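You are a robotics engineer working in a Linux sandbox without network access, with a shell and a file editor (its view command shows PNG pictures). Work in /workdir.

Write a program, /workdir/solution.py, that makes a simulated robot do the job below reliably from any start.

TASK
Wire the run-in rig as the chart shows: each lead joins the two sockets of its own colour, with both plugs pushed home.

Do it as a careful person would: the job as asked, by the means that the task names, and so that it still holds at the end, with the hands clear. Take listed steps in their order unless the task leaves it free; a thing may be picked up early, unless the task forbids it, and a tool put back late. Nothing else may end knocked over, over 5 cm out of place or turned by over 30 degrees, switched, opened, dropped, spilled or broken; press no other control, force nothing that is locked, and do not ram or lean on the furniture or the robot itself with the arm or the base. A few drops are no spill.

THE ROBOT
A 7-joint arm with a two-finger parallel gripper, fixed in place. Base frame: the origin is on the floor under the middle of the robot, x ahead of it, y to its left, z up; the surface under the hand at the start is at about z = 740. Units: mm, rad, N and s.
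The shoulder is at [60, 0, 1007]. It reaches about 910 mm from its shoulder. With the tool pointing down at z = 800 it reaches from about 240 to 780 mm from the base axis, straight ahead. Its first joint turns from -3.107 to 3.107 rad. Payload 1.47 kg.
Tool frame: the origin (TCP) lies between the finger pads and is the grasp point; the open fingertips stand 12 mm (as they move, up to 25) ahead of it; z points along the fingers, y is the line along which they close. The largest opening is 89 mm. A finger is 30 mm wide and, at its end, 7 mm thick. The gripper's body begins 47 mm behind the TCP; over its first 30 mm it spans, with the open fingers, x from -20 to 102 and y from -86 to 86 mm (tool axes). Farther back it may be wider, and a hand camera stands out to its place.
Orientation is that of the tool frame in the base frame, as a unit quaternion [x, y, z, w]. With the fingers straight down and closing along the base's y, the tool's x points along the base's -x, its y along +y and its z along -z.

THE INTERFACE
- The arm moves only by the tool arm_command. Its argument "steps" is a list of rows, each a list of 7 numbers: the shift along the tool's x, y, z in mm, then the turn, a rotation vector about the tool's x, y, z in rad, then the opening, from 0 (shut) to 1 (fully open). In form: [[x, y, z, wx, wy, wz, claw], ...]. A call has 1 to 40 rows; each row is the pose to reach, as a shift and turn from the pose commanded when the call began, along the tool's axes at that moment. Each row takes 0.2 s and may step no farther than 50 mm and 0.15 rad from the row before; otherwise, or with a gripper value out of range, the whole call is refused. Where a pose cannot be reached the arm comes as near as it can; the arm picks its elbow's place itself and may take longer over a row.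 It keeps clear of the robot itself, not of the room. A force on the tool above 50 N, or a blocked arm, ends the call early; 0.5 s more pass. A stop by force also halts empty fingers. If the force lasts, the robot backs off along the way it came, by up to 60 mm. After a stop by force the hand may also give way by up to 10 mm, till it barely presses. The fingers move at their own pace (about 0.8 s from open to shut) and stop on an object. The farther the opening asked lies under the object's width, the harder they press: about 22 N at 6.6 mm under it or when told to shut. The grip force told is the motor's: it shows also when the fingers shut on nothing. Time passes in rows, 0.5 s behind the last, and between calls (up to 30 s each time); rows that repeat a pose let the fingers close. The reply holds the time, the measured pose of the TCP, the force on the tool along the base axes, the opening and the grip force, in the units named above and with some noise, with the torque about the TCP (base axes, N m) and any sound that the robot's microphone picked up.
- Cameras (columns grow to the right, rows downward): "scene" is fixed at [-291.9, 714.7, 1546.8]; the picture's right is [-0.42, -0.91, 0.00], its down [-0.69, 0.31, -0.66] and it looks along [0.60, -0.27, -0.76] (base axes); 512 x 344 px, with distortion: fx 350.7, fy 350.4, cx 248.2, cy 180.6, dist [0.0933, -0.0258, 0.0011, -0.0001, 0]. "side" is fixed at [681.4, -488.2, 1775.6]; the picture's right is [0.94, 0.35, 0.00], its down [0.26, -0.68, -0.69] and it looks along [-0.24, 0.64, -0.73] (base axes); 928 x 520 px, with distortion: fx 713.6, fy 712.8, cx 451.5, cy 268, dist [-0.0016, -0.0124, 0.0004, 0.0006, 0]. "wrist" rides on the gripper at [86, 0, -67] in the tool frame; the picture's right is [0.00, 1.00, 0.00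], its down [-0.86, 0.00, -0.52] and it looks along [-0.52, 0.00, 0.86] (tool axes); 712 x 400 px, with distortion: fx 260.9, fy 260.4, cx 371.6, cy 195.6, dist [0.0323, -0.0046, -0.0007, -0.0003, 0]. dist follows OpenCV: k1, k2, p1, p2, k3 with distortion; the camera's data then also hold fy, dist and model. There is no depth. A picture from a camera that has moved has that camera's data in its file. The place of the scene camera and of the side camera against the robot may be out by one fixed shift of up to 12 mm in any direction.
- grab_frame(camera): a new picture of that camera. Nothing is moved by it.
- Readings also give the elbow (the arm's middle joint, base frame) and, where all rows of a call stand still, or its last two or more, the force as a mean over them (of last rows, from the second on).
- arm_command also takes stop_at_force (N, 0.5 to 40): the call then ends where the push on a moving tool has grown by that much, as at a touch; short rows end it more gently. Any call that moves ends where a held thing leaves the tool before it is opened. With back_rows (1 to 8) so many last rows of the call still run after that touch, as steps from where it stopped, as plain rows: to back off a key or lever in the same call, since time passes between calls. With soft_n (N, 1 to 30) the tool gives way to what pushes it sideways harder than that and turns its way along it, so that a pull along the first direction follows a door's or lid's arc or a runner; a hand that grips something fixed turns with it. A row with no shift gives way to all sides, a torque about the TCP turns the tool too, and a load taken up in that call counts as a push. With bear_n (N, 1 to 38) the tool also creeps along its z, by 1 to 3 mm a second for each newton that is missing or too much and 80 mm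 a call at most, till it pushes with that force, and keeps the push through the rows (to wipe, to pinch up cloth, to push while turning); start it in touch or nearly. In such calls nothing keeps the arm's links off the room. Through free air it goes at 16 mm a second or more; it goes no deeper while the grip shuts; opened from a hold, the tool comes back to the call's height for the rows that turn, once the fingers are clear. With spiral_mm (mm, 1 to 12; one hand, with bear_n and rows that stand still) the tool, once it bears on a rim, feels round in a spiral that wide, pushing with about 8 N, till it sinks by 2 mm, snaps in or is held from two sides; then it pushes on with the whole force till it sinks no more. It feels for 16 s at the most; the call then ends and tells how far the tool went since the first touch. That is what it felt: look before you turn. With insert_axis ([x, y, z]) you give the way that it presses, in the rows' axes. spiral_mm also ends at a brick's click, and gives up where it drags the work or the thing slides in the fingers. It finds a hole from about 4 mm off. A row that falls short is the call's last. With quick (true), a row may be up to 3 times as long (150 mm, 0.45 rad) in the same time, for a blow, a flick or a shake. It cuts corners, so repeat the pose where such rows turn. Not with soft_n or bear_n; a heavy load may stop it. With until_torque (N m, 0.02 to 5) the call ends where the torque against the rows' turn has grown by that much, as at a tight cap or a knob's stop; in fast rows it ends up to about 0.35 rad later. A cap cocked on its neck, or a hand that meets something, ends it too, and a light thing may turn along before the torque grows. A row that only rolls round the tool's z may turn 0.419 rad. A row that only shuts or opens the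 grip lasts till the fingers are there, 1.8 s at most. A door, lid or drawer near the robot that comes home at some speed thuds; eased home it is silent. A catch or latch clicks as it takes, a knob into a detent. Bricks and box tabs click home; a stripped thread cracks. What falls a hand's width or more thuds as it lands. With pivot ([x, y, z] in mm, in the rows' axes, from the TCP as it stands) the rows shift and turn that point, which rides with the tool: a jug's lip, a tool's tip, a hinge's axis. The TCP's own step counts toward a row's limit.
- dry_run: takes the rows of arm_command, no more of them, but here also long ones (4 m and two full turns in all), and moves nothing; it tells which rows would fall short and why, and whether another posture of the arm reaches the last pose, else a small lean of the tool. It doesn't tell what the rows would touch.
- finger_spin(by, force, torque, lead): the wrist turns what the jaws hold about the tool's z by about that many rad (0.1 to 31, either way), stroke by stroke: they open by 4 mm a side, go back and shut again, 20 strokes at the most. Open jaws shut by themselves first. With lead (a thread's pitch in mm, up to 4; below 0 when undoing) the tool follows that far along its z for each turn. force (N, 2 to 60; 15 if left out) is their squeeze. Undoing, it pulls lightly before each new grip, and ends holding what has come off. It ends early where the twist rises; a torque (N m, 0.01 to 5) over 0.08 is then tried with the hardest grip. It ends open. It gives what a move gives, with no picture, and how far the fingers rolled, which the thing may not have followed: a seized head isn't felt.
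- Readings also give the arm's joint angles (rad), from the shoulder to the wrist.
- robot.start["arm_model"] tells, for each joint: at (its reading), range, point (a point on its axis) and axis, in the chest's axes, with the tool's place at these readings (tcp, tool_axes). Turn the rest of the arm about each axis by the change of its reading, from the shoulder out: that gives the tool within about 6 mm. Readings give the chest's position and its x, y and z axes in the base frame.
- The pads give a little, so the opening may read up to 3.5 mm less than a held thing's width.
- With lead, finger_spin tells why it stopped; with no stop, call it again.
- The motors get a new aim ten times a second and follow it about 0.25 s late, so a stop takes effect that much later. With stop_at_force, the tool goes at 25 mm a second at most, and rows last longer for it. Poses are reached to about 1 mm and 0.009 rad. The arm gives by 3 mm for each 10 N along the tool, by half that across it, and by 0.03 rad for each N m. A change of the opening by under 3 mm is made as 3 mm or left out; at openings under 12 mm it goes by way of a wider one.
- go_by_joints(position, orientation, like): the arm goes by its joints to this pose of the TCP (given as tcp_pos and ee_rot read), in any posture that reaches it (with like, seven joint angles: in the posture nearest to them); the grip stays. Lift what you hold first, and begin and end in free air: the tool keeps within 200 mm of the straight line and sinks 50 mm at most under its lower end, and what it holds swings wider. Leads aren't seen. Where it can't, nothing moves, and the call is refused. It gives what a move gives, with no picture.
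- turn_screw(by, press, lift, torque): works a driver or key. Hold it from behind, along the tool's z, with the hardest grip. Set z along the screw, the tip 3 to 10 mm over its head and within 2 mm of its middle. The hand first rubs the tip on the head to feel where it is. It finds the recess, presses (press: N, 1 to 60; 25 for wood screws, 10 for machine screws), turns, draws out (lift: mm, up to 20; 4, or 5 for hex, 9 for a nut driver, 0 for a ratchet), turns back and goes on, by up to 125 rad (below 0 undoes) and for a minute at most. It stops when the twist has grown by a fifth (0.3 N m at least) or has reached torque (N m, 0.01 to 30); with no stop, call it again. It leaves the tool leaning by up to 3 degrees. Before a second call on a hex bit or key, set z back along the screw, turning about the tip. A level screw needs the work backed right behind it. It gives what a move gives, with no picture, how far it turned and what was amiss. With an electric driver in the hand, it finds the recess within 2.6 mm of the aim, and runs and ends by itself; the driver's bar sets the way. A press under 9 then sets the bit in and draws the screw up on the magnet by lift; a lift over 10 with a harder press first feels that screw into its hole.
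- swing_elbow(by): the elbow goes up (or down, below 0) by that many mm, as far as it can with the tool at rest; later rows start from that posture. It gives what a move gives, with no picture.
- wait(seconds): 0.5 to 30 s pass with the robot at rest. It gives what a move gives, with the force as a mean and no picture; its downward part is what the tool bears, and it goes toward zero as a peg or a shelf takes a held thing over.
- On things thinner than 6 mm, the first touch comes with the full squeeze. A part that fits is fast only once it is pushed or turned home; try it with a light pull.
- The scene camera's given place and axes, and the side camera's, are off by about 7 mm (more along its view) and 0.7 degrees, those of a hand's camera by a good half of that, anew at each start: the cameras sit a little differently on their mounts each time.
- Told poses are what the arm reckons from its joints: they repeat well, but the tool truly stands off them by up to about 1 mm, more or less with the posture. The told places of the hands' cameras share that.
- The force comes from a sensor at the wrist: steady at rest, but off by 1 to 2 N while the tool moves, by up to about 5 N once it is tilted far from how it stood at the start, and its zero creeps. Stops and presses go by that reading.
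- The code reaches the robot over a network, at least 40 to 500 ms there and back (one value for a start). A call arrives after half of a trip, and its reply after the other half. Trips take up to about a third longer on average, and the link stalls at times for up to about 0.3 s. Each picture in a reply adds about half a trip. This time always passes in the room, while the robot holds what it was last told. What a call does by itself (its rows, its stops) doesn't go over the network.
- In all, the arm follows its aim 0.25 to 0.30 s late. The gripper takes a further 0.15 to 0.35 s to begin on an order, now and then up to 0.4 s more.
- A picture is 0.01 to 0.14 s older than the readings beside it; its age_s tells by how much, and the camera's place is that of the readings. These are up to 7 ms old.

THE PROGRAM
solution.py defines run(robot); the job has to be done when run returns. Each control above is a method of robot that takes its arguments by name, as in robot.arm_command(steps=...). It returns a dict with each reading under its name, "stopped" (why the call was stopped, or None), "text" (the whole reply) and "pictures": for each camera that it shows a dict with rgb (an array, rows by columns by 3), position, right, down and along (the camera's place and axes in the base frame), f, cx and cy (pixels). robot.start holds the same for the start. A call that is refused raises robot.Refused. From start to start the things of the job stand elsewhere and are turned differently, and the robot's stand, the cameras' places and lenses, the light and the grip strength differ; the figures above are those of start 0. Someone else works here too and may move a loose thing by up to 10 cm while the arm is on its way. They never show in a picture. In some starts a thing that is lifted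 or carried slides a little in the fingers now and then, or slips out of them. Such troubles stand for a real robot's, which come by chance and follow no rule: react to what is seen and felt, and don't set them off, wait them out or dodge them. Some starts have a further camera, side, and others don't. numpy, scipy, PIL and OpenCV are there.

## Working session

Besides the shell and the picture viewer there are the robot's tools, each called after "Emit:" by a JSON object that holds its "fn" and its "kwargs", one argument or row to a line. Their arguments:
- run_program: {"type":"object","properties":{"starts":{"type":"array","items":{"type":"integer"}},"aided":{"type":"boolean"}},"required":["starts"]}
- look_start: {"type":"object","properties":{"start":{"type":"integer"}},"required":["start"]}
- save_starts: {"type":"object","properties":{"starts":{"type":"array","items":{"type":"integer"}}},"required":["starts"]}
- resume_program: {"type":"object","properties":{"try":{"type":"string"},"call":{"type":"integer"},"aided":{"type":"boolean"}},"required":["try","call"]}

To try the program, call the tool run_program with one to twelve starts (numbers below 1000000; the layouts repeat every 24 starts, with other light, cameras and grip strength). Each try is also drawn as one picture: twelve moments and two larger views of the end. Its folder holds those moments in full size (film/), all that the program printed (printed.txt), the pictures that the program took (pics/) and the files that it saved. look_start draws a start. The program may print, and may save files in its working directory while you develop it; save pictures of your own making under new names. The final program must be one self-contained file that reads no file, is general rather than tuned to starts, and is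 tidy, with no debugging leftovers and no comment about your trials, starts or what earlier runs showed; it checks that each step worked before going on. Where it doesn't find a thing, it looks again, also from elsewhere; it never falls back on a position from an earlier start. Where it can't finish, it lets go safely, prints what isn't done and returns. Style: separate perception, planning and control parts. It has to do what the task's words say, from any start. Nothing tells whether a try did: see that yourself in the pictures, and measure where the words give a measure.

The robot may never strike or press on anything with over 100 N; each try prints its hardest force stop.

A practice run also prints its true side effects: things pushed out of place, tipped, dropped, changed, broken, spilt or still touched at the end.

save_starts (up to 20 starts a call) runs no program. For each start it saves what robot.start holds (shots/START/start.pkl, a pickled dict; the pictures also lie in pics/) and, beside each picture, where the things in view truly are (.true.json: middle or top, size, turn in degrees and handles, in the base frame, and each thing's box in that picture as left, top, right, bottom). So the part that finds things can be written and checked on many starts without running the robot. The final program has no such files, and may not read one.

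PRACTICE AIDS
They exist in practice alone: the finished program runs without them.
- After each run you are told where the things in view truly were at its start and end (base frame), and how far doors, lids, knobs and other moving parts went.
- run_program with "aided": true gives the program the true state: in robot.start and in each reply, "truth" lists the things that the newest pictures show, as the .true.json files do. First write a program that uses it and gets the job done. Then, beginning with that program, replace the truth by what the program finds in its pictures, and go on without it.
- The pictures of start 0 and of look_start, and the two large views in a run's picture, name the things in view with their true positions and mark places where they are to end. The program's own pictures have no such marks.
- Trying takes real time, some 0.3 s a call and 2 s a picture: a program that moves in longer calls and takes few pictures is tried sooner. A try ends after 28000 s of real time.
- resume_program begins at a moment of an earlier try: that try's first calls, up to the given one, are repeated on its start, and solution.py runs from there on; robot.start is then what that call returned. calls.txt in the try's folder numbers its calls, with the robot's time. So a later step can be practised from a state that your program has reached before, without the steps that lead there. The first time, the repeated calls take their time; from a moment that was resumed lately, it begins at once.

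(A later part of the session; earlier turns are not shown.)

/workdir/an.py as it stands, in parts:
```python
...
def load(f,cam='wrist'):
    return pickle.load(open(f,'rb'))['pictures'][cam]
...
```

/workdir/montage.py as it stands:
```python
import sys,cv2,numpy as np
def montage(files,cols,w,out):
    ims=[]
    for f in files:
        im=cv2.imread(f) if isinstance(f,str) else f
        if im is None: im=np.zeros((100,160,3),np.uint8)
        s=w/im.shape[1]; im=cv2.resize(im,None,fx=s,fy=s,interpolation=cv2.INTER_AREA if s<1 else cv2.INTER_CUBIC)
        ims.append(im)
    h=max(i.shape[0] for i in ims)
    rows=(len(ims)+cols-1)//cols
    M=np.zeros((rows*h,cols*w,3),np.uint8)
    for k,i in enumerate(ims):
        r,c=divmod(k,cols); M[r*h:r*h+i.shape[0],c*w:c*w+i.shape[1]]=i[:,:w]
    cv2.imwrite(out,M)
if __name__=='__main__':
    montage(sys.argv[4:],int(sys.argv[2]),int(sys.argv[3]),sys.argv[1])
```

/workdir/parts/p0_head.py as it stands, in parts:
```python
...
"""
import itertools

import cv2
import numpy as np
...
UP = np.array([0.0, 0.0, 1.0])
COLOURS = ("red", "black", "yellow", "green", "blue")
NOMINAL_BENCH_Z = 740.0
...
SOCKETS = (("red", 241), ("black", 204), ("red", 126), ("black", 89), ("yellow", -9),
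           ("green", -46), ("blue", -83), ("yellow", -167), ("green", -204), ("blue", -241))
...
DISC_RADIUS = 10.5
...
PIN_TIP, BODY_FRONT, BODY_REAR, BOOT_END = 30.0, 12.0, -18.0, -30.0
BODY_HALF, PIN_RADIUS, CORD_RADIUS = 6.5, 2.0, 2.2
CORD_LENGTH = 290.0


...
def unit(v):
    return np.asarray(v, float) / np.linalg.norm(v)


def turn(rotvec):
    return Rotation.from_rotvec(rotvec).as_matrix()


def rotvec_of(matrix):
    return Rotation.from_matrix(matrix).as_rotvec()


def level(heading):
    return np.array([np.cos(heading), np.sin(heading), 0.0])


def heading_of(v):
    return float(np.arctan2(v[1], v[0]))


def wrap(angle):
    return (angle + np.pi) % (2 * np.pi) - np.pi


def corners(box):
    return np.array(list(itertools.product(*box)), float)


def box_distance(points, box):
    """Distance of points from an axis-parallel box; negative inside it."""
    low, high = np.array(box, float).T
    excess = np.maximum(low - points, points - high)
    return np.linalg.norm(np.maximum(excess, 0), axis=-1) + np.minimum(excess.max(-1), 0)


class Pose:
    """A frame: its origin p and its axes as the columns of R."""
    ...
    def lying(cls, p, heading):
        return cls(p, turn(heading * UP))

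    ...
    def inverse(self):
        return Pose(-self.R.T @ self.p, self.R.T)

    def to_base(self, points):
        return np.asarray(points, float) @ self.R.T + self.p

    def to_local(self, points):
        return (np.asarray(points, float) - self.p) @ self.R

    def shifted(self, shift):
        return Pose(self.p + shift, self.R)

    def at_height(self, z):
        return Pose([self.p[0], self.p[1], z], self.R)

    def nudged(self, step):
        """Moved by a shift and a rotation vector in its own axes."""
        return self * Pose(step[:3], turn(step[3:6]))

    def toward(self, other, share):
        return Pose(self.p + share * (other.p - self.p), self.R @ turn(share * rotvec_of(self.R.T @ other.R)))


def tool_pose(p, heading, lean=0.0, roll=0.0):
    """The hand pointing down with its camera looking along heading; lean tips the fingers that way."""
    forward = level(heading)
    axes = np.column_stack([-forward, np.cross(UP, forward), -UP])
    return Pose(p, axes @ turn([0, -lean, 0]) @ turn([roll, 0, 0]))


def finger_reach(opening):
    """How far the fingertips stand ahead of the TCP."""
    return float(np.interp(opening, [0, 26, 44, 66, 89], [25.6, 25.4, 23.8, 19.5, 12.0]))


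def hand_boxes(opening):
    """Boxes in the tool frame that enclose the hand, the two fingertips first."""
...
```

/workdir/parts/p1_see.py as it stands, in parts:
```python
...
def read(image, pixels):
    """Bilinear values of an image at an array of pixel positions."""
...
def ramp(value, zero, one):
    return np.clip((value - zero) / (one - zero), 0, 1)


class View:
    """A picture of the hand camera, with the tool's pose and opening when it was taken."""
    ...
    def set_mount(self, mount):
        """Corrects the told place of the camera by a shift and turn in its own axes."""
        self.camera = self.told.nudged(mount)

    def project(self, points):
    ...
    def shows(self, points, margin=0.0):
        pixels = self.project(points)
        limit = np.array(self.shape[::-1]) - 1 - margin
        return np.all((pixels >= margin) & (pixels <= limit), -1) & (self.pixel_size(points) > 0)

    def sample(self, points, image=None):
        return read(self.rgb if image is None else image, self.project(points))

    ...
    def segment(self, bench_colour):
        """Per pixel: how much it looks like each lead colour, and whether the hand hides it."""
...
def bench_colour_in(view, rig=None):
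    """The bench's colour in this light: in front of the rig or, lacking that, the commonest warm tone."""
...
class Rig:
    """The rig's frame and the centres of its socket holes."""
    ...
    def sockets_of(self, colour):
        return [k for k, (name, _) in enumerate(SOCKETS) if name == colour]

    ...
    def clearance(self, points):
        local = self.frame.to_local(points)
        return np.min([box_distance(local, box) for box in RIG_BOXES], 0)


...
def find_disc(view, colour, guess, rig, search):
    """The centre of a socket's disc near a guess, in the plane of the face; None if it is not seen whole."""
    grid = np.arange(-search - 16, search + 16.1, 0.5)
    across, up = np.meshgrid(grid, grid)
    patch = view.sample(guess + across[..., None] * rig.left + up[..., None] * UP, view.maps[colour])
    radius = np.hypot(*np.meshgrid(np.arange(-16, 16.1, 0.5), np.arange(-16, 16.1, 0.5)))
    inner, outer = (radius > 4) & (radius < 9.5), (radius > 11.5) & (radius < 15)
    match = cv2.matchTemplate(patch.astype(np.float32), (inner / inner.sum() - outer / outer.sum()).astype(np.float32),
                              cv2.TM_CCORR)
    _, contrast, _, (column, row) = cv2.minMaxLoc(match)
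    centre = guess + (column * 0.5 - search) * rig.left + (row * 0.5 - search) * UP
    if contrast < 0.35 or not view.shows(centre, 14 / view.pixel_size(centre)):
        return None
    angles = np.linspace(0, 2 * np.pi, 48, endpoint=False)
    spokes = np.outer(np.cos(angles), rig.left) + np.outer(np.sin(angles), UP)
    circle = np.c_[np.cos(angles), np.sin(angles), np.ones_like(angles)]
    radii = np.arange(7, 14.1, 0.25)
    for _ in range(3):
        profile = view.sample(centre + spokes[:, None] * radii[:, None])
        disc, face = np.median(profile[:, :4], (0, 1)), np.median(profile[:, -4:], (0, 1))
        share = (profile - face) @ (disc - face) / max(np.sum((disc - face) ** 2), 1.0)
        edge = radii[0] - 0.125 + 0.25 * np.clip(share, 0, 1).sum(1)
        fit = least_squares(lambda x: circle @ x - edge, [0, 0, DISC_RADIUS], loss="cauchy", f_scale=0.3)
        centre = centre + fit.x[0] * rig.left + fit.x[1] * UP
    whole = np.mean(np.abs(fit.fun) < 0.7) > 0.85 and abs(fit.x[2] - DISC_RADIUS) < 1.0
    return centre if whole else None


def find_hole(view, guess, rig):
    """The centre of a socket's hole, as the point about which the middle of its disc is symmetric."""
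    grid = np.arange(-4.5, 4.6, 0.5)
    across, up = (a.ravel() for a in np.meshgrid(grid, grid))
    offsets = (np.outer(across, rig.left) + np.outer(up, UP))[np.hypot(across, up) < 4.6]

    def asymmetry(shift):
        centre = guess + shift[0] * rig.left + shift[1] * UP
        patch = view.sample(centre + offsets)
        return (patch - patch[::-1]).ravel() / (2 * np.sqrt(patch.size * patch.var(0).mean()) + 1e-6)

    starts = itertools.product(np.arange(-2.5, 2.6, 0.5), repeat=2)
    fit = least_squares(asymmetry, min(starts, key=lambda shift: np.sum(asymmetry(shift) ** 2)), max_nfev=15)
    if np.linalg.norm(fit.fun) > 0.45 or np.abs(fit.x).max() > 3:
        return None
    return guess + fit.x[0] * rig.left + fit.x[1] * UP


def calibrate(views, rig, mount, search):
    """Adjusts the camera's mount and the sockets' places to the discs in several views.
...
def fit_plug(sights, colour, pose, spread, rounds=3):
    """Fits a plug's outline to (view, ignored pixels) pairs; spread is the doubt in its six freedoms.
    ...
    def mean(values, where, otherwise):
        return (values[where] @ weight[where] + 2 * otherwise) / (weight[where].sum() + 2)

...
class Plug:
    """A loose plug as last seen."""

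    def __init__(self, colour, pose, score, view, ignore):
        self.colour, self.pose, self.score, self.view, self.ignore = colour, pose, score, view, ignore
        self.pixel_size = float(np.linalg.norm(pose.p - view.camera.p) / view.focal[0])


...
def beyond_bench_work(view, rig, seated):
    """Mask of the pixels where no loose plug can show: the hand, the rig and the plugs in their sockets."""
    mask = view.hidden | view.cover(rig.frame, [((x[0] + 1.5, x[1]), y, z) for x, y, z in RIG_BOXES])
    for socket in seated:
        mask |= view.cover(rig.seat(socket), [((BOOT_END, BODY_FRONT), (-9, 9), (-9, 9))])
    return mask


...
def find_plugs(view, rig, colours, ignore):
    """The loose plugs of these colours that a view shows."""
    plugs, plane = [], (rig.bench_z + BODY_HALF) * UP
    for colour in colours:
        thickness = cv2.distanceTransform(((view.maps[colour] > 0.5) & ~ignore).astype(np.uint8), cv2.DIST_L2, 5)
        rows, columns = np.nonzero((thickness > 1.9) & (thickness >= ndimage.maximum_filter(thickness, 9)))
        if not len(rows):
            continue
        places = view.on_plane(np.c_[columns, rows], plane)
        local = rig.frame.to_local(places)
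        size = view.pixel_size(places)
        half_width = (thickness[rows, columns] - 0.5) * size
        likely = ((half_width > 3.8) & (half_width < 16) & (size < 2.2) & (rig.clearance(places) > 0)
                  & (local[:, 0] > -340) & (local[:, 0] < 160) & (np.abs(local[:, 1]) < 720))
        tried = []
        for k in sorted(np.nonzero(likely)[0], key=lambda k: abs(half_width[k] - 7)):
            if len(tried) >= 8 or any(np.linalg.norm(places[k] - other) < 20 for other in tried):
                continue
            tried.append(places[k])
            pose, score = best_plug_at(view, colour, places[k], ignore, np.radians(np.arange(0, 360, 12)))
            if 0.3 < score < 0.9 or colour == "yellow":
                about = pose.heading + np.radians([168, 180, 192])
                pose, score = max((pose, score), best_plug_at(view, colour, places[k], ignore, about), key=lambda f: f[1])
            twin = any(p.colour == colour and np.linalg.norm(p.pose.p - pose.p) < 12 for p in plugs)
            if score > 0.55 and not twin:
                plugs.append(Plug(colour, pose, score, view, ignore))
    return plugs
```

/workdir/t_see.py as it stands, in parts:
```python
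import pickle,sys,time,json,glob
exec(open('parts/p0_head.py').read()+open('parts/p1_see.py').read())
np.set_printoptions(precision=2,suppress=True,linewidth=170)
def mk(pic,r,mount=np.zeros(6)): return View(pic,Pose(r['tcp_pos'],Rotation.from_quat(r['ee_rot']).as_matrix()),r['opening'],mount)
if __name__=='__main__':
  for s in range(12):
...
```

View /workdir/tmp/m.png

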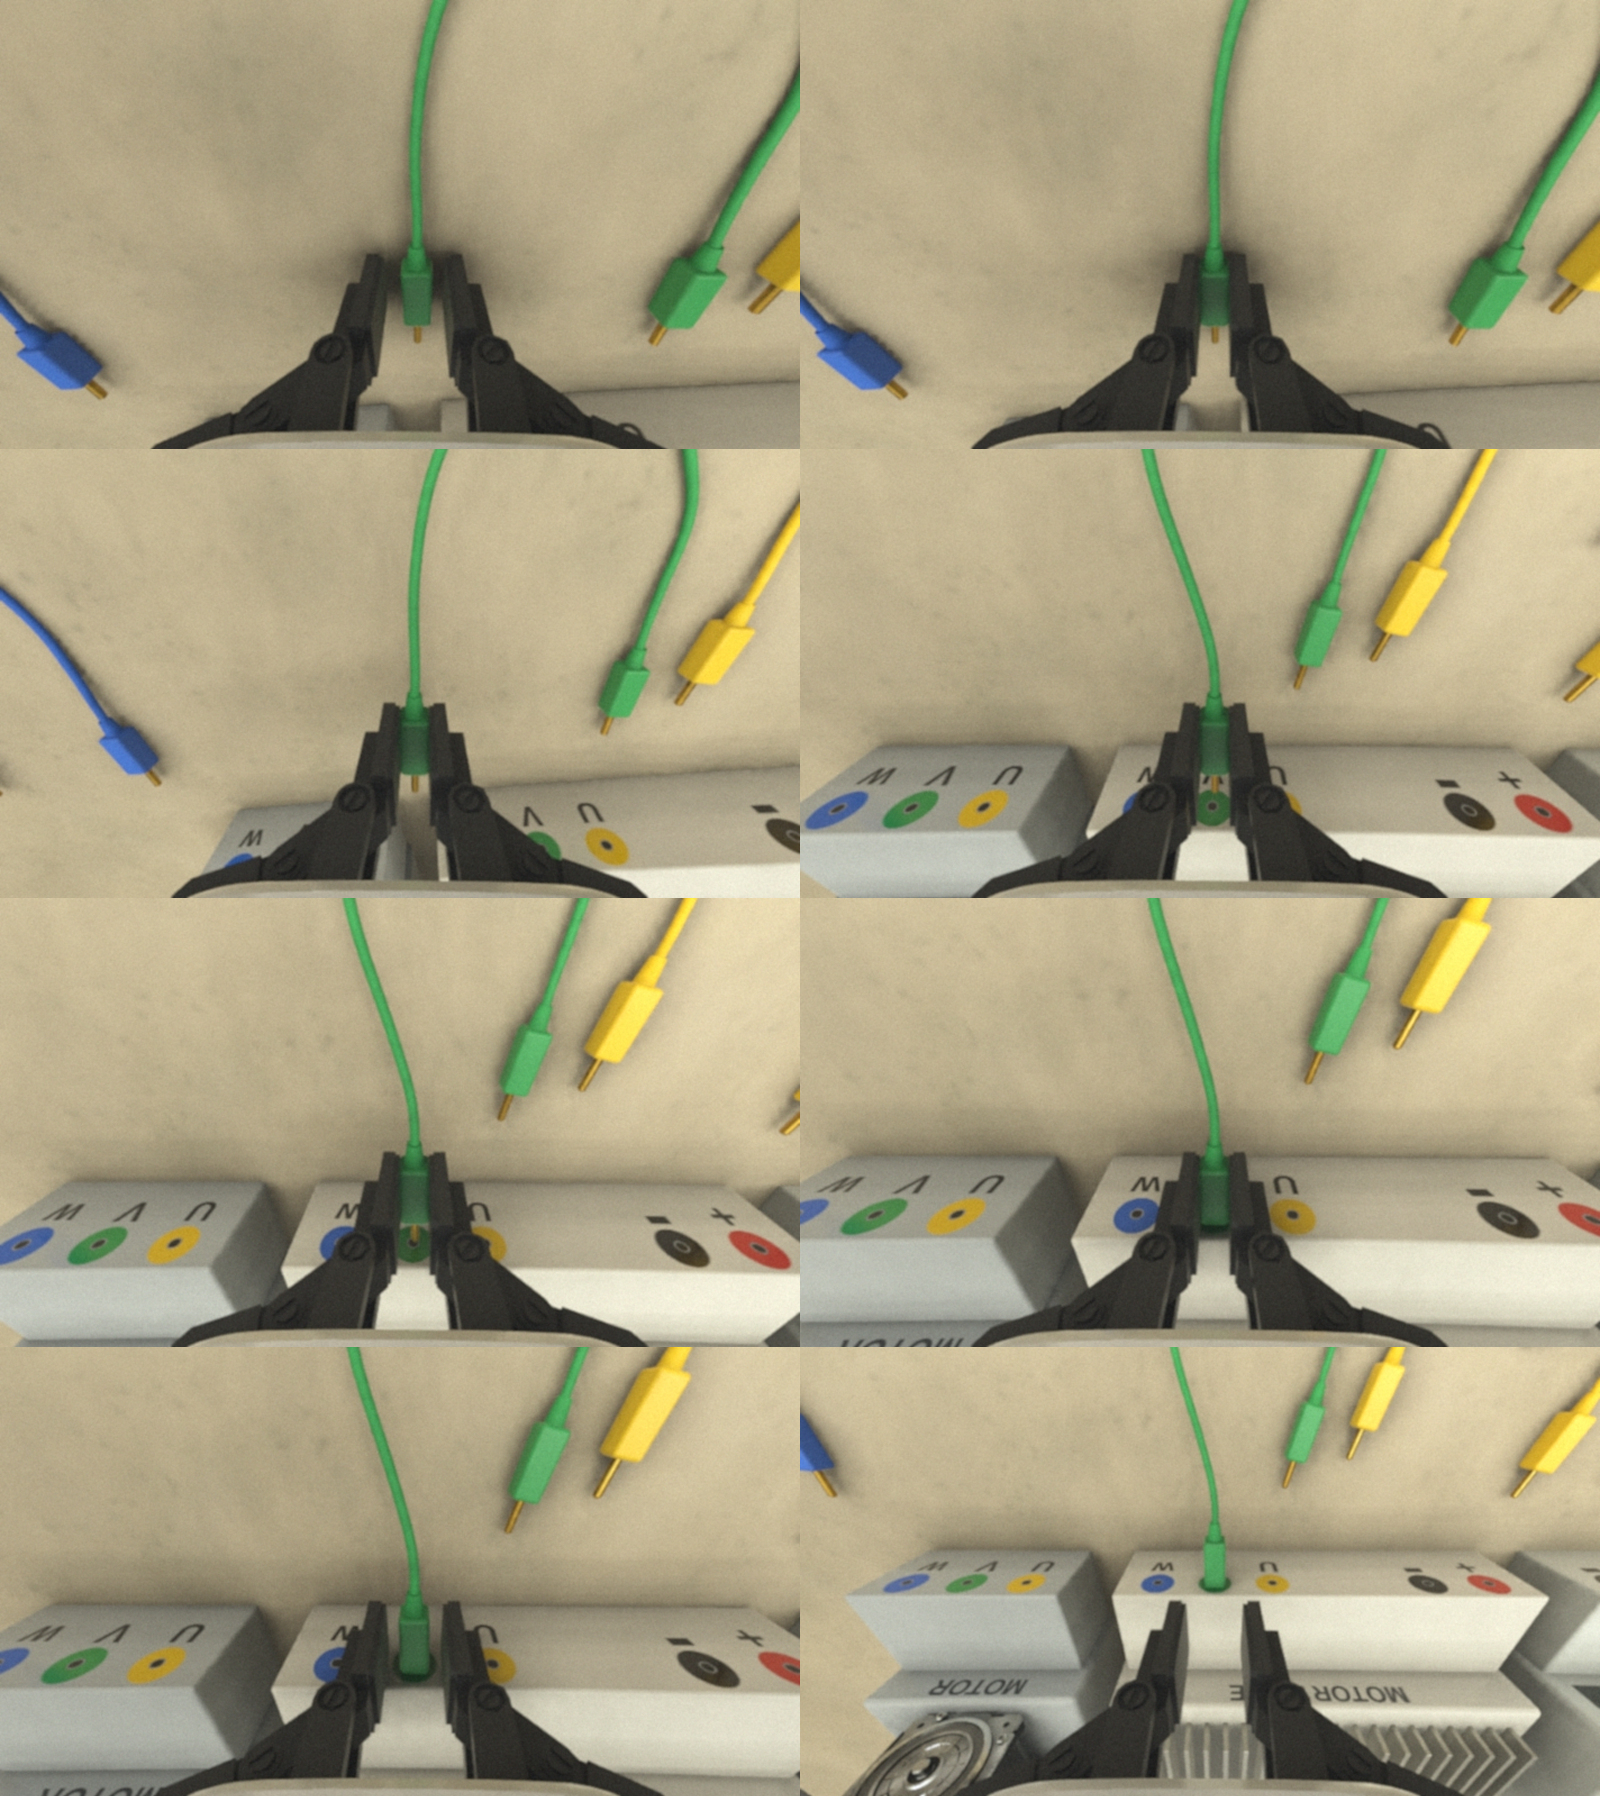

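```bash
cd /workdir && sed -n 22,80p runs/004_start0/solution.py | cut -c1-220; python3 - <<'EOF'
exec(open('t_see.py').read().split("if __name__")[0])
H,M=pickle.load(open('tmp/cal0.pkl','rb')); R=Rig(H)
ims=[]
for i in range(14):
    d=pickle.load(open(f'runs/004_start0/v{i:02d}.pkl','rb')); v=mk(d['pic'],d['move'],M)
    l=R.frame.inverse()*v.tool
    print(i,l.p,np.degrees(rotvec_of(tool_pose([0,0,0],0).R.T@l.R)),d['move']['opening'],np.array(d['move']['joint angles']))
    im=v.rgb[:,:,::-1].astype(np.uint8).copy(); cv2.putText(im,str(i),(10,30),0,1,(0,0,255),2); ims.append(im)
from montage import montage
montage(ims,3,530,'tmp/m.png')
EOF
```

```text
        return r
def run(robot):
    a=Arm(robot)
    T=[t for t in robot.start['truth'] if t['name'] in('yellow plug','green plug','black plug')]
    c=np.mean([t['centre'] for t in T],0); c[2]=0
    h=np.radians(45)
    f=np.array([np.cos(h),np.sin(h),0]); l=np.array([-f[1],f[0],0]); up=np.array([0,0,1.])
    c=c+np.array([0,0,0])
    n=0
    def view(df,dl,z,dh=0,lean=0,roll=0,claw=1):
        nonlocal n
        R=tool_rot(h+np.radians(dh),np.radians(lean))@Rot.from_rotvec([np.radians(roll),0,0]).as_matrix()
        r=a.go(c+f*df+l*dl+up*z,R,claw=claw,hold=1)
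        g=robot.grab_frame(camera='wrist')
        pickle.dump(dict(move=r,pic=g['pictures']['wrist'],truth=g.get('truth')),open(f'v{n:02d}.pkl','wb')); n+=1
    view(-60,0,1050)
    view(-20,120,900)
    view(-20,-120,900)
    view(10,0,850)
    view(0,100,860,dh=-30)
    view(0,-60,860,dh=15)
    view(0,0,900,lean=20)
    view(-20,0,900,lean=-15)
    view(0,0,900,roll=20)
    view(0,0,900,roll=-20)
    view(10,150,850)
    view(10,-150,850)
    view(-60,0,900,claw=0.25)
    view(-60,0,900,claw=0.0)
0 [-154.46   76.97  309.4 ] [-0.21 -0.09 -0.13] 88.8 [ 1.21 -0.12 -0.1   1.93 -0.01  1.32 -2.82]
1 [-112.99  197.07  159.  ] [ 0.26 -0.02  0.02] 88.8 [ 1.28  0.27  0.02  1.9  -0.01  0.98 -2.62]
2 [-115.82  -43.42  159.7 ] [-0.15  0.06  0.02] 88.8 [ 0.25  0.07  0.58  2.17 -0.04  0.91 -3.07]
3 [-82.9  76.9 109.3] [-0.04  0.11  0.02] 88.8 [ 0.48  0.35  0.62  2.02 -0.27  0.85 -2.68]
4 [-93.85 177.04 120.1 ] [ 0.26 -0.02 30.23] 88.8 [ 0.73  0.41  0.57  1.9  -0.28  0.91 -1.96]
5 [-93.7   17.09 119.4 ] [ -0.08  -0.41 -14.85] 88.8 [ 0.23  0.27  0.75  2.12 -0.25  0.83 -3.06]
6 [-94.    77.41 159.2 ] [ -0.01 -19.83   0.04] 88.8 [ 0.29  0.02  0.79  2.35 -0.26  0.46 -2.63]
7 [-113.66   77.    160.  ] [ 0.34 15.08 -0.06] 88.8 [ 0.39  0.41  0.77  1.8  -0.2   1.3  -2.71]
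8 [-93.93  76.63 159.9 ] [19.53  0.12  0.04] 88.8 [ 0.57  0.36  0.7   1.87 -0.56  1.23 -2.41]
9 [-94.5   78.05 159.2 ] [-20.03  -0.08   0.3 ] 88.8 [-0.01  0.27  1.    2.11  0.16  0.83 -3.06]
10 [-83.55 227.02 109.6 ] [0.11 0.04 0.02] 88.8 [ 0.72  0.58  0.7   1.75 -0.45  0.98 -2.33]
11 [-83.6  -73.28 109.9 ] [0.11 0.04 0.13] 88.8 [ 0.08  0.3   0.71  2.1  -0.27  0.82 -2.97]
12 [-154.67   77.04  159.3 ] [ 0.24 -0.27 -0.13] 22.8 [ 0.2   0.    0.91  2.25 -0.01  0.89 -2.82]
13 [-153.54   77.32  160.5 ] [-0.32 -0.13 -0.13] 0.0 [ 0.19  0.01  0.91  2.24  0.    0.9  -2.83]
```

View /workdir/tmp/m.png

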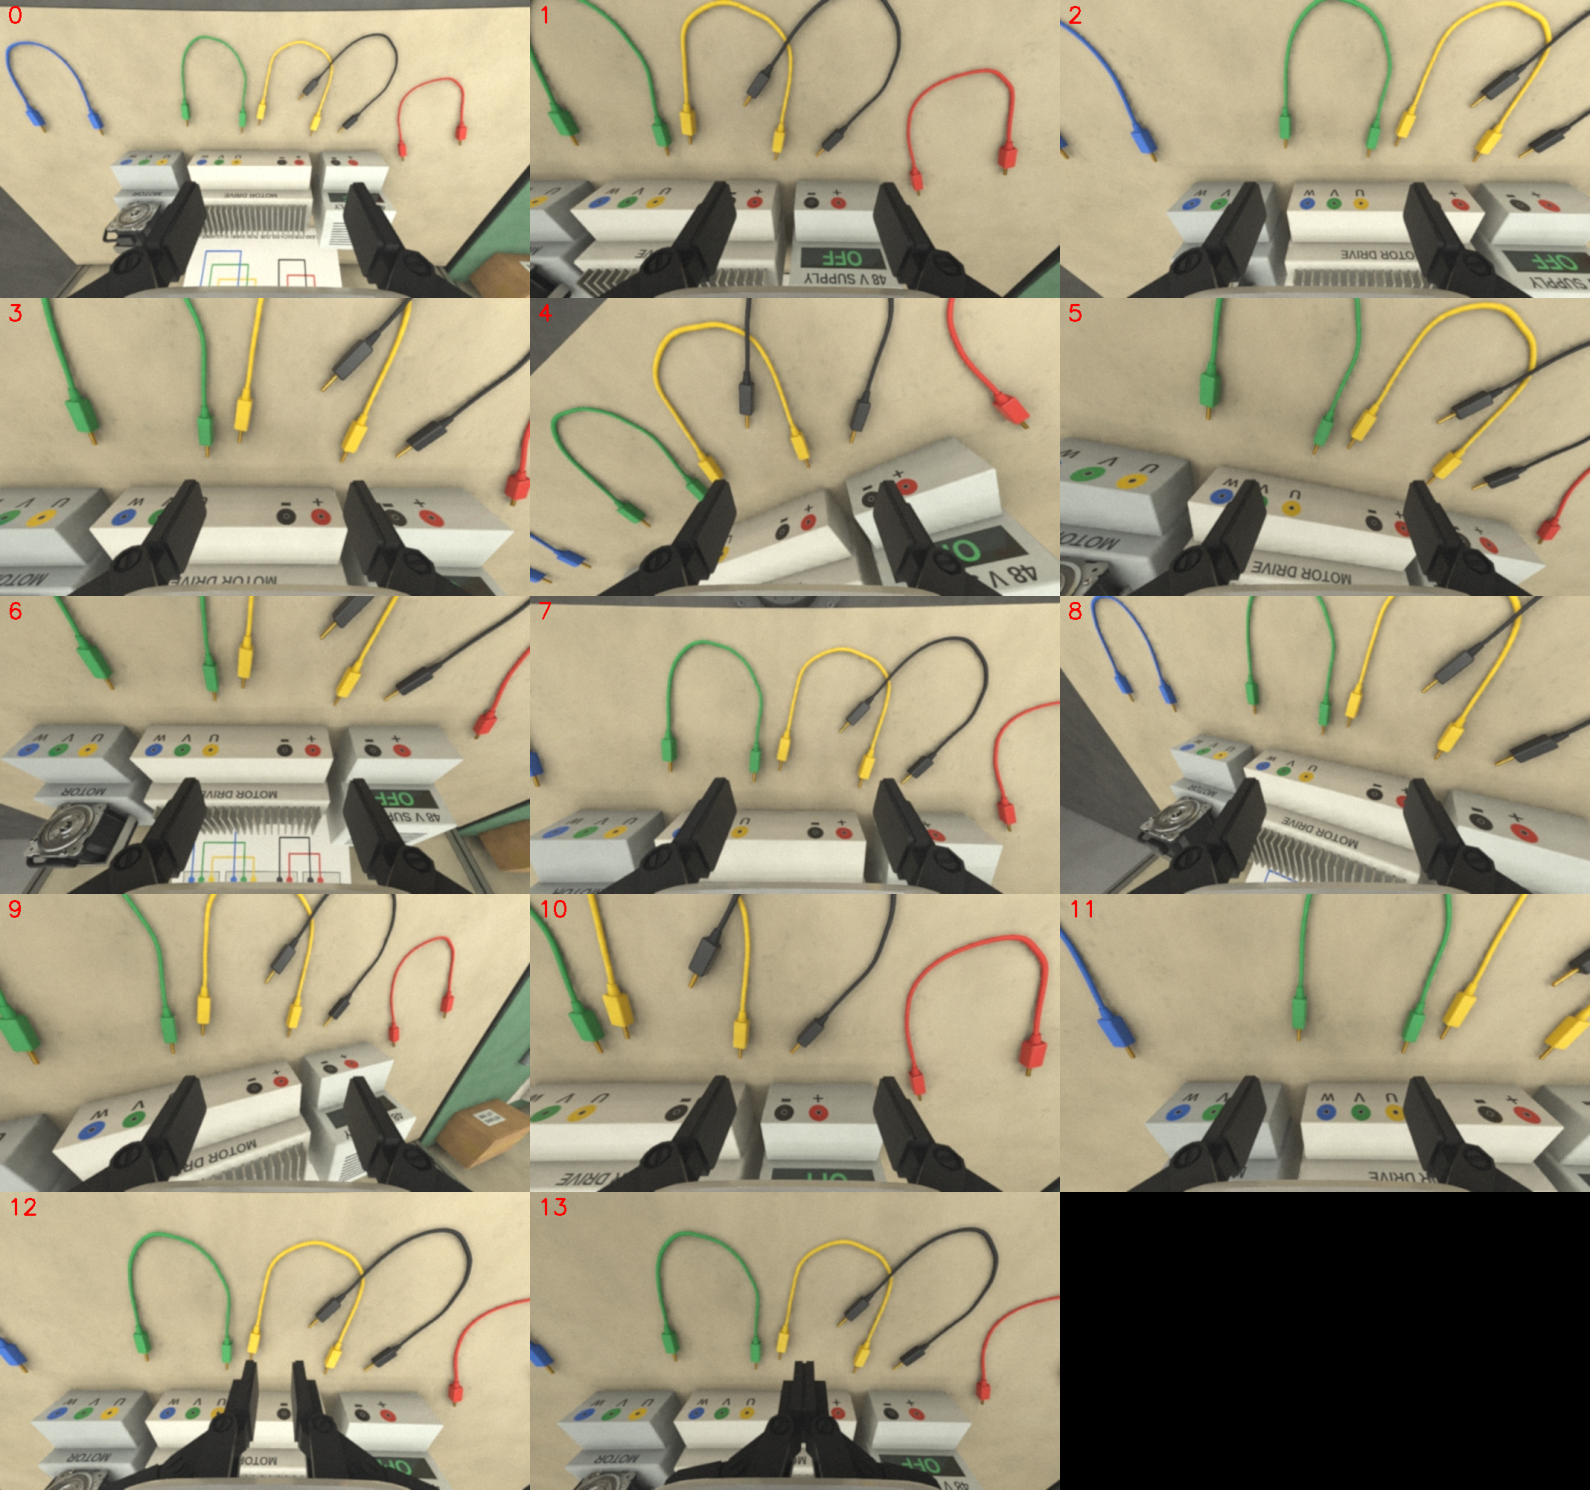

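```bash
cd /workdir && df -h . | tail -1 && python3 - <<'EOF'
import re
s=open('parts/p0_head.py').read()
s=s.replace('''    return Rotation.from_rotvec(rotvec).as_matrix()
''','''    return cv2.Rodrigues(np.array(rotvec, float))[0]
''')
s=s.replace('''import itertools

import cv2''','''import functools
import itertools

import cv2''')
s=s.replace('''CORD_LENGTH = 290.0
''','''PIN_LENGTH = PIN_TIP - BODY_FRONT
CORD_LENGTH = 290.0

MAX_OPENING = 88.8
''')
s=s.replace('''    def toward(self, other, share):
        return Pose(self.p + share * (other.p - self.p), self.R @ turn(share * rotvec_of(self.R.T @ other.R)))
''','''    def step_to(self, other):
        """The shift and rotation vector, in its own axes, that lead to another pose."""
        return np.r_[self.to_local(other.p), rotvec_of(self.R.T @ other.R)]

    def near(self, other, distance, angle):
        step = self.step_to(other)
        return np.linalg.norm(step[:3]) < distance and np.linalg.norm(step[3:]) < angle
''')
s=s.replace('''def corners(box):
    return np.array(list(itertools.product(*box)), float)
''','''def grid(*values):
    return np.array(list(itertools.product(*values)), float)


def corners(box):
    return grid(*box)
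''')
open('parts/p0_head.py','w').write(s)

s=open('parts/p1_see.py').read()
s=s.replace('''    grid = np.arange(-search - 16, search + 16.1, 0.5)
    across, up = np.meshgrid(grid, grid)
''','''    ticks = np.arange(-search - 16, search + 16.1, 0.5)
    across, up = np.meshgrid(ticks, ticks)
''')
s=s.replace('''    grid = np.arange(-4.5, 4.6, 0.5)
    across, up = (a.ravel() for a in np.meshgrid(grid, grid))
''','''    across, up = grid(np.arange(-4.5, 4.6, 0.5), np.arange(-4.5, 4.6, 0.5)).T
''')
s=s.replace('''    """A loose plug as last seen."""

    def __init__(self, colour, pose, score, view, ignore):
        self.colour, self.pose, self.score, self.view, self.ignore = colour, pose, score, view, ignore
''','''    """A loose plug as last seen; its trust fades when it may have moved."""

    def __init__(self, colour, pose, score, view, ignore):
        self.colour, self.pose, self.trust, self.view, self.ignore = colour, pose, score, view, ignore
''')
s=s.replace('''            if score > 0.55 and not twin:
                plugs.append(Plug(colour, pose, score, view, ignore))
    return plugs
''','''            whole = view.shows(pose.to_base([[PIN_TIP, 0, 0], [BOOT_END, 0, 0]]), 3).all()
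            if score > 0.5 and whole and not twin:
                plugs.append(Plug(colour, pose, score, view, ignore))
    return plugs


def trace_cord(plug, bench_z):
    """Poses, 10 mm apart, along the cord behind a plug as far as it can be followed on the bench."""
    image = plug.view.maps[plug.colour] * ~plug.ignore
    pose = plug.pose.nudged([BOOT_END, 0, 0, 0, 0, 0]).at_height(bench_z + CORD_RADIUS + 1)
    poses = []
    for _ in range(10):
        headings = pose.heading + np.radians(np.arange(-32, 33, 4))
        rays = np.array([pose.p - np.outer(np.arange(4, 17, 3), level(heading)) for heading in headings])
        support = (plug.view.sample(rays, image) * plug.view.shows(rays)).mean(1)
        if support.max() < 0.5:
            break
        heading = np.average(headings, weights=ramp(support, 0.8 * support.max(), support.max()))
        pose = Pose.lying(pose.p - 10 * level(heading), heading)
        poses.append(pose)
    return poses


def disc_mask(view, rig, sockets):
    """Mask of the pixels that show the coloured discs of these sockets."""
    rim = (DISC_RADIUS + 1.5) * np.array([np.cos(a) * rig.left + np.sin(a) * UP for a in np.linspace(0, 6.28, 24)])
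    mask = np.zeros(view.shape, np.uint8)
    for socket in sockets:
        cv2.fillConvexPoly(mask, np.round(view.project(rig.holes[socket] + rim)).astype(np.int32), 1)
    return mask > 0


def find_held_plug(view, rig, socket, held):
    """The pose, in the tool frame, of the plug that the fingers hold before a socket, and its score."""
    colour = SOCKETS[socket][0]
    sights = [(view, view.hidden | disc_mask(view, rig, [socket]))]
    fits = [fit_plug(sights, colour, (view.tool * held).nudged([slide, 0, 0, 0, 0, 0]), (2, 0.4, 1, 0.01, 0.05, 0.012))
            for slide in (0, -5, 5)]
    pose, score = max(fits, key=lambda fit: fit[1])
    return view.tool.inverse() * pose, score


def seat_gap(view, rig, socket):
    """How far the plug in a socket stands out from home; None if no plug shows there."""
    colour, seat = SOCKETS[socket][0], rig.seat(socket)
    sights = [(view, view.hidden | disc_mask(view, rig, [socket]))]
    fits = [fit_plug(sights, colour, seat.nudged([-gap, 0, 0, 0, 0, 0]), (6, 0.4, 0.2, 0.4, 0.005, 0.02))
            for gap in (0, 5, 11)]
    pose, score = max(fits, key=lambda fit: fit[1])
    gap = -seat.to_local(pose.p)[0]
    return gap if score > 0.35 and -4 < gap < PIN_LENGTH - 2 else None


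class Bench:
    """What is known of the rig and the leads."""

    def __init__(self):
        self.rig, self.mount, self.colour = None, np.zeros(6), None
        self.seated, self.loose, self.phantoms, self.views = set(), [], [], []

    def view_of(self, picture, tool, opening):
        view = View(picture, tool, opening, self.mount)
        view.segment(bench_colour_in(view) if self.colour is None else self.colour)
        return view

    def open_sockets(self, colour):
        return [k for k, (name, _) in enumerate(SOCKETS) if name == colour and k not in self.seated]

    def loose_of(self, colour):
        return [plug for plug in self.loose if plug.colour == colour]

    def unseen_colours(self):
        return [colour for colour in COLOURS if len(self.loose_of(colour)) < len(self.open_sockets(colour))]

    def update(self, view, colours=COLOURS):
        """Merges the loose plugs of a view into the known ones and returns those just seen."""
        colours = [colour for colour in colours if self.open_sockets(colour)]
        ignore = beyond_bench_work(view, self.rig, self.seated)
        self.views = [(view, ignore)] + self.views[:7]
        found = find_plugs(view, self.rig, colours, ignore)
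        for new in found:
            new.trust *= 0.7 ** sum(np.linalg.norm(new.pose.p - place) < 15 for place in self.phantoms)
        for colour in colours:
            plugs = [new for new in found if new.colour == colour]
            for old in self.loose_of(colour):
                self.loose.remove(old)
                same = [new for new in plugs if np.linalg.norm(new.pose.p - old.pose.p) < 25]
                ends = old.pose.to_base([[PIN_TIP, 0, 0], [0, 0, 0], [BOOT_END, 0, 0]])
                in_sight = view.shows(ends, 5).all() and view.sample(ends, ignore).max() < 0.1
                sharp = np.linalg.norm(old.pose.p - view.camera.p) / view.focal[0] < max(1.3 * old.pixel_size, 0.9)
                if same and (sharp or same[0].trust > old.trust):
                    continue
                old.trust *= 0.6 if in_sight and sharp else 1.0
                plugs = [plug for plug in plugs if plug not in same] + [old]
            plugs = sorted((plug for plug in plugs if plug.trust > 0.3), key=lambda plug: -plug.trust)
            self.loose += plugs[:len(self.open_sockets(colour))]
        return [plug for plug in found if plug in self.loose]

    def forget(self, plug):
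        if plug in self.loose:
            self.loose.remove(plug)

    def disturb(self, colour):
        """Notes that a lead has been handled, so that its other plug may lie elsewhere."""
        for plug in self.loose_of(colour):
            plug.trust *= 0.75

    def clutter(self, points, own_colour):
        """For points on the bench: how much the newest view of each shows another lead or the bench's edge."""
        values = np.full(points.shape[:-1], np.nan)
        for view, ignore in self.views:
            fresh = np.isnan(values) & view.shows(points) & (view.sample(points, ignore) < 0.1)
            values[fresh] = other_colours(view, points[fresh], own_colour)
        return np.nan_to_num(values, nan=0.4)


def other_colours(view, points, own_colour):
    return np.max([view.sample(points, view.maps[name]) for name in COLOURS if name != own_colour], 0)
''')
open('parts/p1_see.py','w').write(s)
EOF
cat > t_hand.py <<'EOF'
from t_see import *
H,M=pickle.load(open('tmp/cal0.pkl','rb')); R=Rig(H)
d0=pickle.load(open('shots/0/start.pkl','rb')); v0=mk(d0['pictures']['wrist'],d0); cam=v0.tool.inverse()*v0.told
B=Bench(); B.rig=R; B.mount=M
D=pickle.load(open('runs/004_start0/v00.pkl','rb')); B.colour=bench_colour_in(mk(D['pic'],D['move'],M),R)
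def view(i,op):
    g=pickle.load(open(f'runs/005_start0/g{i}.pkl','rb')); p=g['pictures']['wrist']
    v=View(p,None,op,M); return B.view_of(p,v.told*cam.inverse(),op),[t for t in g['truth'] if t['name']=='green plug']
held=Pose([-8,0,20.2],np.diag([-1,1,-1.]))
for i in (2,3,4):
    v,T=view(i,12.8); t=time.time()
    h,s=find_held_plug(v,R,5,held); print(i,held.step_to(h),s,h.to_base([PIN_TIP,0,0]),(v.tool*h).p,[x['centre'] for x in T],time.time()-t)
    ho=find_hole(v,R.holes[5],R); print(None if ho is None else R.frame.R.T@(ho-R.holes[5]))
for i in (6,7):
    v,T=view(i,24); t=time.time(); print(i,seat_gap(v,R,5),seat_gap(v,R,4),seat_gap(v,R,6),time.time()-t)
v,T=view(7,24); B.seated={5}
for p in B.update(v): print(p.colour,p.pose.p,p.trust,len(trace_cord(p,R.bench_z)))
EOF
python3 t_hand.py
```

```text
/dev/vda        252G  1.6G   80G   2% /
2 [-0.11  0.66 -0.45  0.    0.   -0.  ] 0.9220748878423717 [-37.89   0.56  20.66] [433.58 307.73 788.48] [[365.0, 400.0, 746.0], [435.0, 307.0, 789.0]] 0.3792078495025635
None
3 [ 0.03  0.68 -0.51  0.   -0.   -0.  ] 0.9029094339189805 [-38.03   0.62  20.71] [423.43 388.86 787.05] [[364.0, 400.0, 746.0], [424.0, 388.0, 787.0]] 0.3025245666503906
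[-0.   -0.07 -0.46]
4 [ 0.87  0.49 -1.34 -0.    0.01 -0.01] 0.6882831256045908 [-38.87   0.25  21.71] [432.92 397.24 785.58] [[364.0, 400.0, 746.0], [433.0, 396.0, 786.0]] 0.34667110443115234
None
6 1.6293157262614737 None None 1.884242296218872
7 0.6473115146117103 None None 1.1637670993804932
yellow [262.19 512.82 748.18] 0.9555768996770991 0
green [362.9  401.52 747.2 ] 0.9706432419722595 1
```

```bash
cd /workdir && cat > parts/p2_plan.py <<'EOF'


# ======================================================================== planning

GRIP_OPENING = 26.0
USUAL_SETBACK = 8.0      # of the TCP behind the middle of a plug
HOVER_HEIGHT = 70.0      # of the hand over a grip, where it looks at the plug
CARRY_HEIGHT = 100.0     # of the TCP over the bench
TURN_HEIGHT = 200.0      # of the TCP over the bench, where the wrist may turn right round
LANE = -95.0             # the hand travels at least this far in front of the face
STAND_OFF = 24.0         # of the pin from the face, where plug and hole are both in sight

# Places to look from, in the rig's frame: TCP, then heading, lean and roll in degrees.
CALIBRATION_STATIONS = (((-155, 20, 310), (0, 0, 0)), ((-110, 220, 160), (0, 0, -20)), ((-95, 120, 120), (-30, 0, 0)),
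                        ((-95, 40, 160), (-12, 20, 0)), ((-120, -180, 160), (-32, 0, 15)))
SEARCH_STATIONS = tuple(((x, y, z), (y / 14 + yaw, 0, 0)) for x, z, yaw in ((-70, 140, -12), (-170, 150, 15))
                        for y in range(-390, 391, 130))


class Kinematics:
    """Joint angles for poses of the tool, from the told model of the arm."""

    def __init__(self, start):
        model = start["arm_model"]
        chest = Pose(start["chest position"], np.transpose(start["chest axes"]))
        self.rest = np.array(model["at"], float)
        self.points = chest.to_base(model["point"])
        self.axes = np.array([unit(chest.R @ axis) for axis in model["axis"]])
        self.tool = chest * Pose(model["tcp"], np.transpose(model["tool_axes"]))
        self.shoulder = self.points[0]
        self.low, self.high = np.transpose(model["range"]) + np.array([[0.06], [-0.06]])
        self.low[2:5], self.high[2], self.high[4] = (-1.3, 0.75, -1.1), 1.3, 1.1

    def forward(self, joints):
        pose = Pose(np.zeros(3), np.eye(3))
        for point, axis, angle in zip(self.points, self.axes, joints - self.rest):
            rotation = turn(axis * angle)
            pose = pose * Pose(point - rotation @ point, rotation)
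        return pose * self.tool

    def distance(self, place):
        return float(np.linalg.norm((place - self.shoulder)[:2]))

    def postures(self, pose):
        """The joint angles that reach a pose with the elbow up: two sets near the stop of the wrist's roll."""
        def errors(joints):
            return np.r_[self.forward(joints).step_to(pose) * [1, 1, 1, 300, 300, 300], joints[2], joints[4]]

        azimuth = heading_of(pose.p - self.shoulder)
        roll = wrap(azimuth - pose.heading)
        postures = []
        for last in {roll, roll - 2 * np.pi * np.sign(roll)} if abs(roll) > 2.3 else {roll}:
            guess = np.clip([azimuth, 0.4, 0, 1.8, 0, 1.0, last], self.low + 0.01, self.high - 0.01)
            fit = least_squares(errors, guess, bounds=(self.low, self.high), max_nfev=30, ftol=1e-3)
            if np.linalg.norm(fit.fun[:6]) < 0.5:
                postures.append(fit.x)
        return postures

    @staticmethod
    def connected(first, second):
        """Whether the hand gets from one posture to the other by the shorter turn."""
        return abs((second - first) @ [1, 0, 1, 0, 0, 0, -1]) < 2.6

    def effort(self, posture, present):
        return 0.5 * posture[2] ** 2 + (0 if self.connected(present, posture) else 0.5)

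    def best_posture(self, pose, present, direct=False):
        """The easiest posture for a pose, or None; with direct, only one that needs no full turn of the wrist."""
        postures = [posture for posture in self.postures(pose) if not direct or self.connected(present, posture)]
        return min(postures, key=lambda posture: self.effort(posture, present), default=None)


@functools.lru_cache(maxsize=None)
def hand_points(opening):
    return np.concatenate([grid(*(np.linspace(low, high, 3) for low, high in box)) for box in hand_boxes(opening)])


def hand_clearance(tool, opening, spheres):
    """The least distance of the hand from spheres, given as rows of centre and radius."""
    if not len(spheres):
        return np.inf
    local = tool.to_local(spheres[:, :3])
    return min(np.min(box_distance(local, box) - spheres[:, 3]) for box in hand_boxes(opening))


def plug_spheres(poses):
    along = np.array([[x, 0, 0] for x in (-28, -21, -13, -3, 7, 16, 22, 28)], float)
    radii = [3.3, 4.7, 7, 7, 7, 2, 2, 2]
    return np.array([np.c_[pose.to_base(along), radii] for pose in poses]).reshape(-1, 4)


def hanging_cord_spheres(seats):
    """Where the cords of seated plugs may hang."""
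    along = np.array([[-40, 0, -1], [-55, 0, -5], [-70, 0, -12], [-85, 0, -22], [-100, 0, -32]], float)
    return np.array([np.c_[seat.to_base(along), [4, 7, 10, 12, 12]] for seat in seats]).reshape(-1, 4)


class Grip:
    """A way to take hold of a plug or of its cord."""

    def __init__(self, plug, spot, opening, gap, cost, part):
        self.plug, self.spot, self.opening, self.gap, self.cost, self.part = plug, spot, opening, gap, cost, part

    def tool(self, bench_z, lean=0.0):
        """The pose of the hand that has its fingertips on the spot, a gap over the bench."""
        tool = tool_pose(np.zeros(3), self.spot.heading, lean)
        tips = np.r_[self.spot.p[:2], bench_z + self.gap + 15 * np.sin(lean)]
        return tool.shifted(tips - finger_reach(self.opening) * tool.R[:, 2])


class Pick:
    """A grip with the hand's pose and posture for it, and whether the plug can go straight to its socket."""

    def __init__(self, grip, tool, posture, direct, cost):
        self.grip, self.tool, self.posture, self.direct, self.cost = grip, tool, posture, direct, cost


class Planner:
    """Chooses what to do next, and how, from what is known of the bench."""

    def __init__(self, kinematics, bench):
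        self.kinematics, self.bench = kinematics, bench
        self.failed_grips, self.failed_sockets = [], []

    def station(self, place, angles):
        rig = self.bench.rig
        heading, lean, roll = np.radians(angles)
        return tool_pose(rig.frame.to_base(place), rig.heading + heading, lean, roll)

    def in_lane(self, pose, height):
        """The pose drawn back to the lane in front of the rig, at a height over the bench."""
        rig = self.bench.rig
        ahead = max(rig.frame.to_local(pose.p)[0] - LANE, 0)
        return pose.shifted(-ahead * rig.inward).at_height(rig.bench_z + height)

    def clears_rig(self, tool, opening, margin=2.0):
        return self.bench.rig.clearance(tool.to_base(hand_points(round(opening)))).min() > margin

    def blocking(self, tool, opening, sockets):
        """The cost of having the hand here while these sockets are taken."""
        seats = [self.bench.rig.seat(socket) for socket in sockets]
        return (20 * ramp(hand_clearance(tool, opening, plug_spheres(seats)), 3, 1)
                + 1.5 * ramp(hand_clearance(tool, opening, hanging_cord_spheres(seats)), 3, -8))

    def spots_on(self, plug):
        """Where the fingers may close: the spot, its cost and the part, on which a plug can go in as it is held."""
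        lying = Pose.lying(plug.pose.p, plug.pose.heading)
        spots = [(lying.nudged([-setback, 0, 0, 0, 0, 0]), cost, part) for setback, cost, part in
                 ((USUAL_SETBACK, 0, "body"), (15, 0.7, "body"), (23, 4, "end"), (-5, 4, "end"))]
        spots += [(pose, 6 + 0.2 * k, "cord") for k, pose in enumerate(trace_cord(plug, self.bench.rig.bench_z)[1::2])]
        return spots + [(spot.nudged([0, 0, 0, 0, 0, np.pi]), cost + 5, "cord" if part == "cord" else "end")
                        for spot, cost, part in spots]

    def grips_for(self, plug):
        """The grips that keep clear of the rig and of other plugs, the cheapest first."""
        bench, bench_z = self.bench, self.bench.rig.bench_z
        neighbours = plug_spheres([other.pose for other in bench.loose if other is not plug])
        grips = []
        for (spot, cost, part), opening in itertools.product(self.spots_on(plug), (GRIP_OPENING, 19.0)):
            sides = np.outer([-1, 1], np.arange(9, opening / 2 + 9, 2)).ravel()
            beside, across = (spot.at_height(bench_z + z).to_base(grid(np.arange(-16, 17, 2), y, [0]))
                              for y, z in ((sides, CORD_RADIUS), ([-2, 2], 2 * BODY_HALF if part != "cord" else 4)))
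            beside, across = (ramp(np.sort(other_colours(plug.view, points, plug.colour)
                                           * (plug.view.sample(points, plug.ignore) < 0.1))[-3], 0.3, 0.7)
                              for points in (beside, across))
            shallow = beside > 0.5 and part != "cord"
            grip = Grip(plug, spot, opening, 5.3 if shallow else 0.8 if part == "cord" else 1.5, cost, part)
            tool = grip.tool(bench_z)
            grip.cost += (0.4 * (opening < GRIP_OPENING) + (1.2 if shallow else 4 * beside) + 6 * across
                          + 10 * ramp(hand_clearance(tool, opening, neighbours), 1.5, -1)
                          + self.blocking(tool, opening, bench.seated)
                          + 3 * sum(spot.near(other, 6, 0.3) for other in self.failed_grips))
            if self.clears_rig(tool, opening):
                grips.append(grip)
        return sorted(grips, key=lambda grip: grip.cost)

    def pairing_cost(self, plug, socket):
        """The cost of a lead's first plug going to this socket: a crossed loop, or the other plug dragged along."""
        rig, cost = self.bench.rig, 0.0
        for twin in (other for other in self.bench.loose_of(plug.colour) if other is not plug):
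            rest = rig.holes[sum(rig.sockets_of(plug.colour)) - socket]
            crossed = (plug.pose.p - twin.pose.p) @ rig.left * ((rig.holes[socket] - rest) @ rig.left) < 0
            cost += 2 * crossed + max(np.linalg.norm(twin.pose.p - rig.holes[socket]) - CORD_LENGTH, 0) / 80
        return cost

    def next_move(self, hand):
        """The plug and socket that begin the order in which the plugs are least in each other's way, or None."""
        bench, rig = self.bench, self.bench.rig
        plugs, now = [], []
        for plug in bench.loose:
            grips = self.grips_for(plug)
            if grips and grips[0].cost < 20:
                plugs.append(plug)
                now.append(grips[0].cost + 3 * (1 - plug.trust) + np.linalg.norm(plug.pose.p - hand) / 700
                           + max(self.kinematics.distance(plug.pose.p) - 715, 0) / 20
                           + 0.5 * (len(bench.open_sockets(plug.colour)) - 1))
        tools = [Grip(plug, *self.spots_on(plug)[0][:1], GRIP_OPENING, 1.5, 0, "body").tool(rig.bench_z) for plug in plugs]
        blocked = [[min(self.blocking(tool, GRIP_OPENING, [k]), 8) for k in range(len(SOCKETS))] for tool in tools]
        pairing = {(n, k): self.pairing_cost(plug, k) for n, plug in enumerate(plugs) for k in bench.open_sockets(plug.colour)}

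        def options(left, taken):
            for (n, k), pair in pairing.items():
                if n in left and k not in taken:
                    first = all(SOCKETS[other][0] != plugs[n].colour for other in taken)
                    yield pair * first + sum(blocked[n][other] for other in taken) + rest(left - {n}, taken | {k}), n, k

        @functools.lru_cache(maxsize=None)
        def rest(left, taken):
            return min((cost for cost, _, _ in options(left, taken)), default=0.0)

        moves = [(cost + now[n] + 2 * self.failed_sockets.count(k), n, k)
                 for cost, n, k in options(frozenset(range(len(plugs))), frozenset())]
        return (plugs[min(moves)[1]], min(moves)[2]) if moves else None

    def plan_pick(self, plug, socket, joints):
        """The best way to pick up a plug that is bound for a socket; None if there is none."""
        rig, kinematics, best = self.bench.rig, self.kinematics, None
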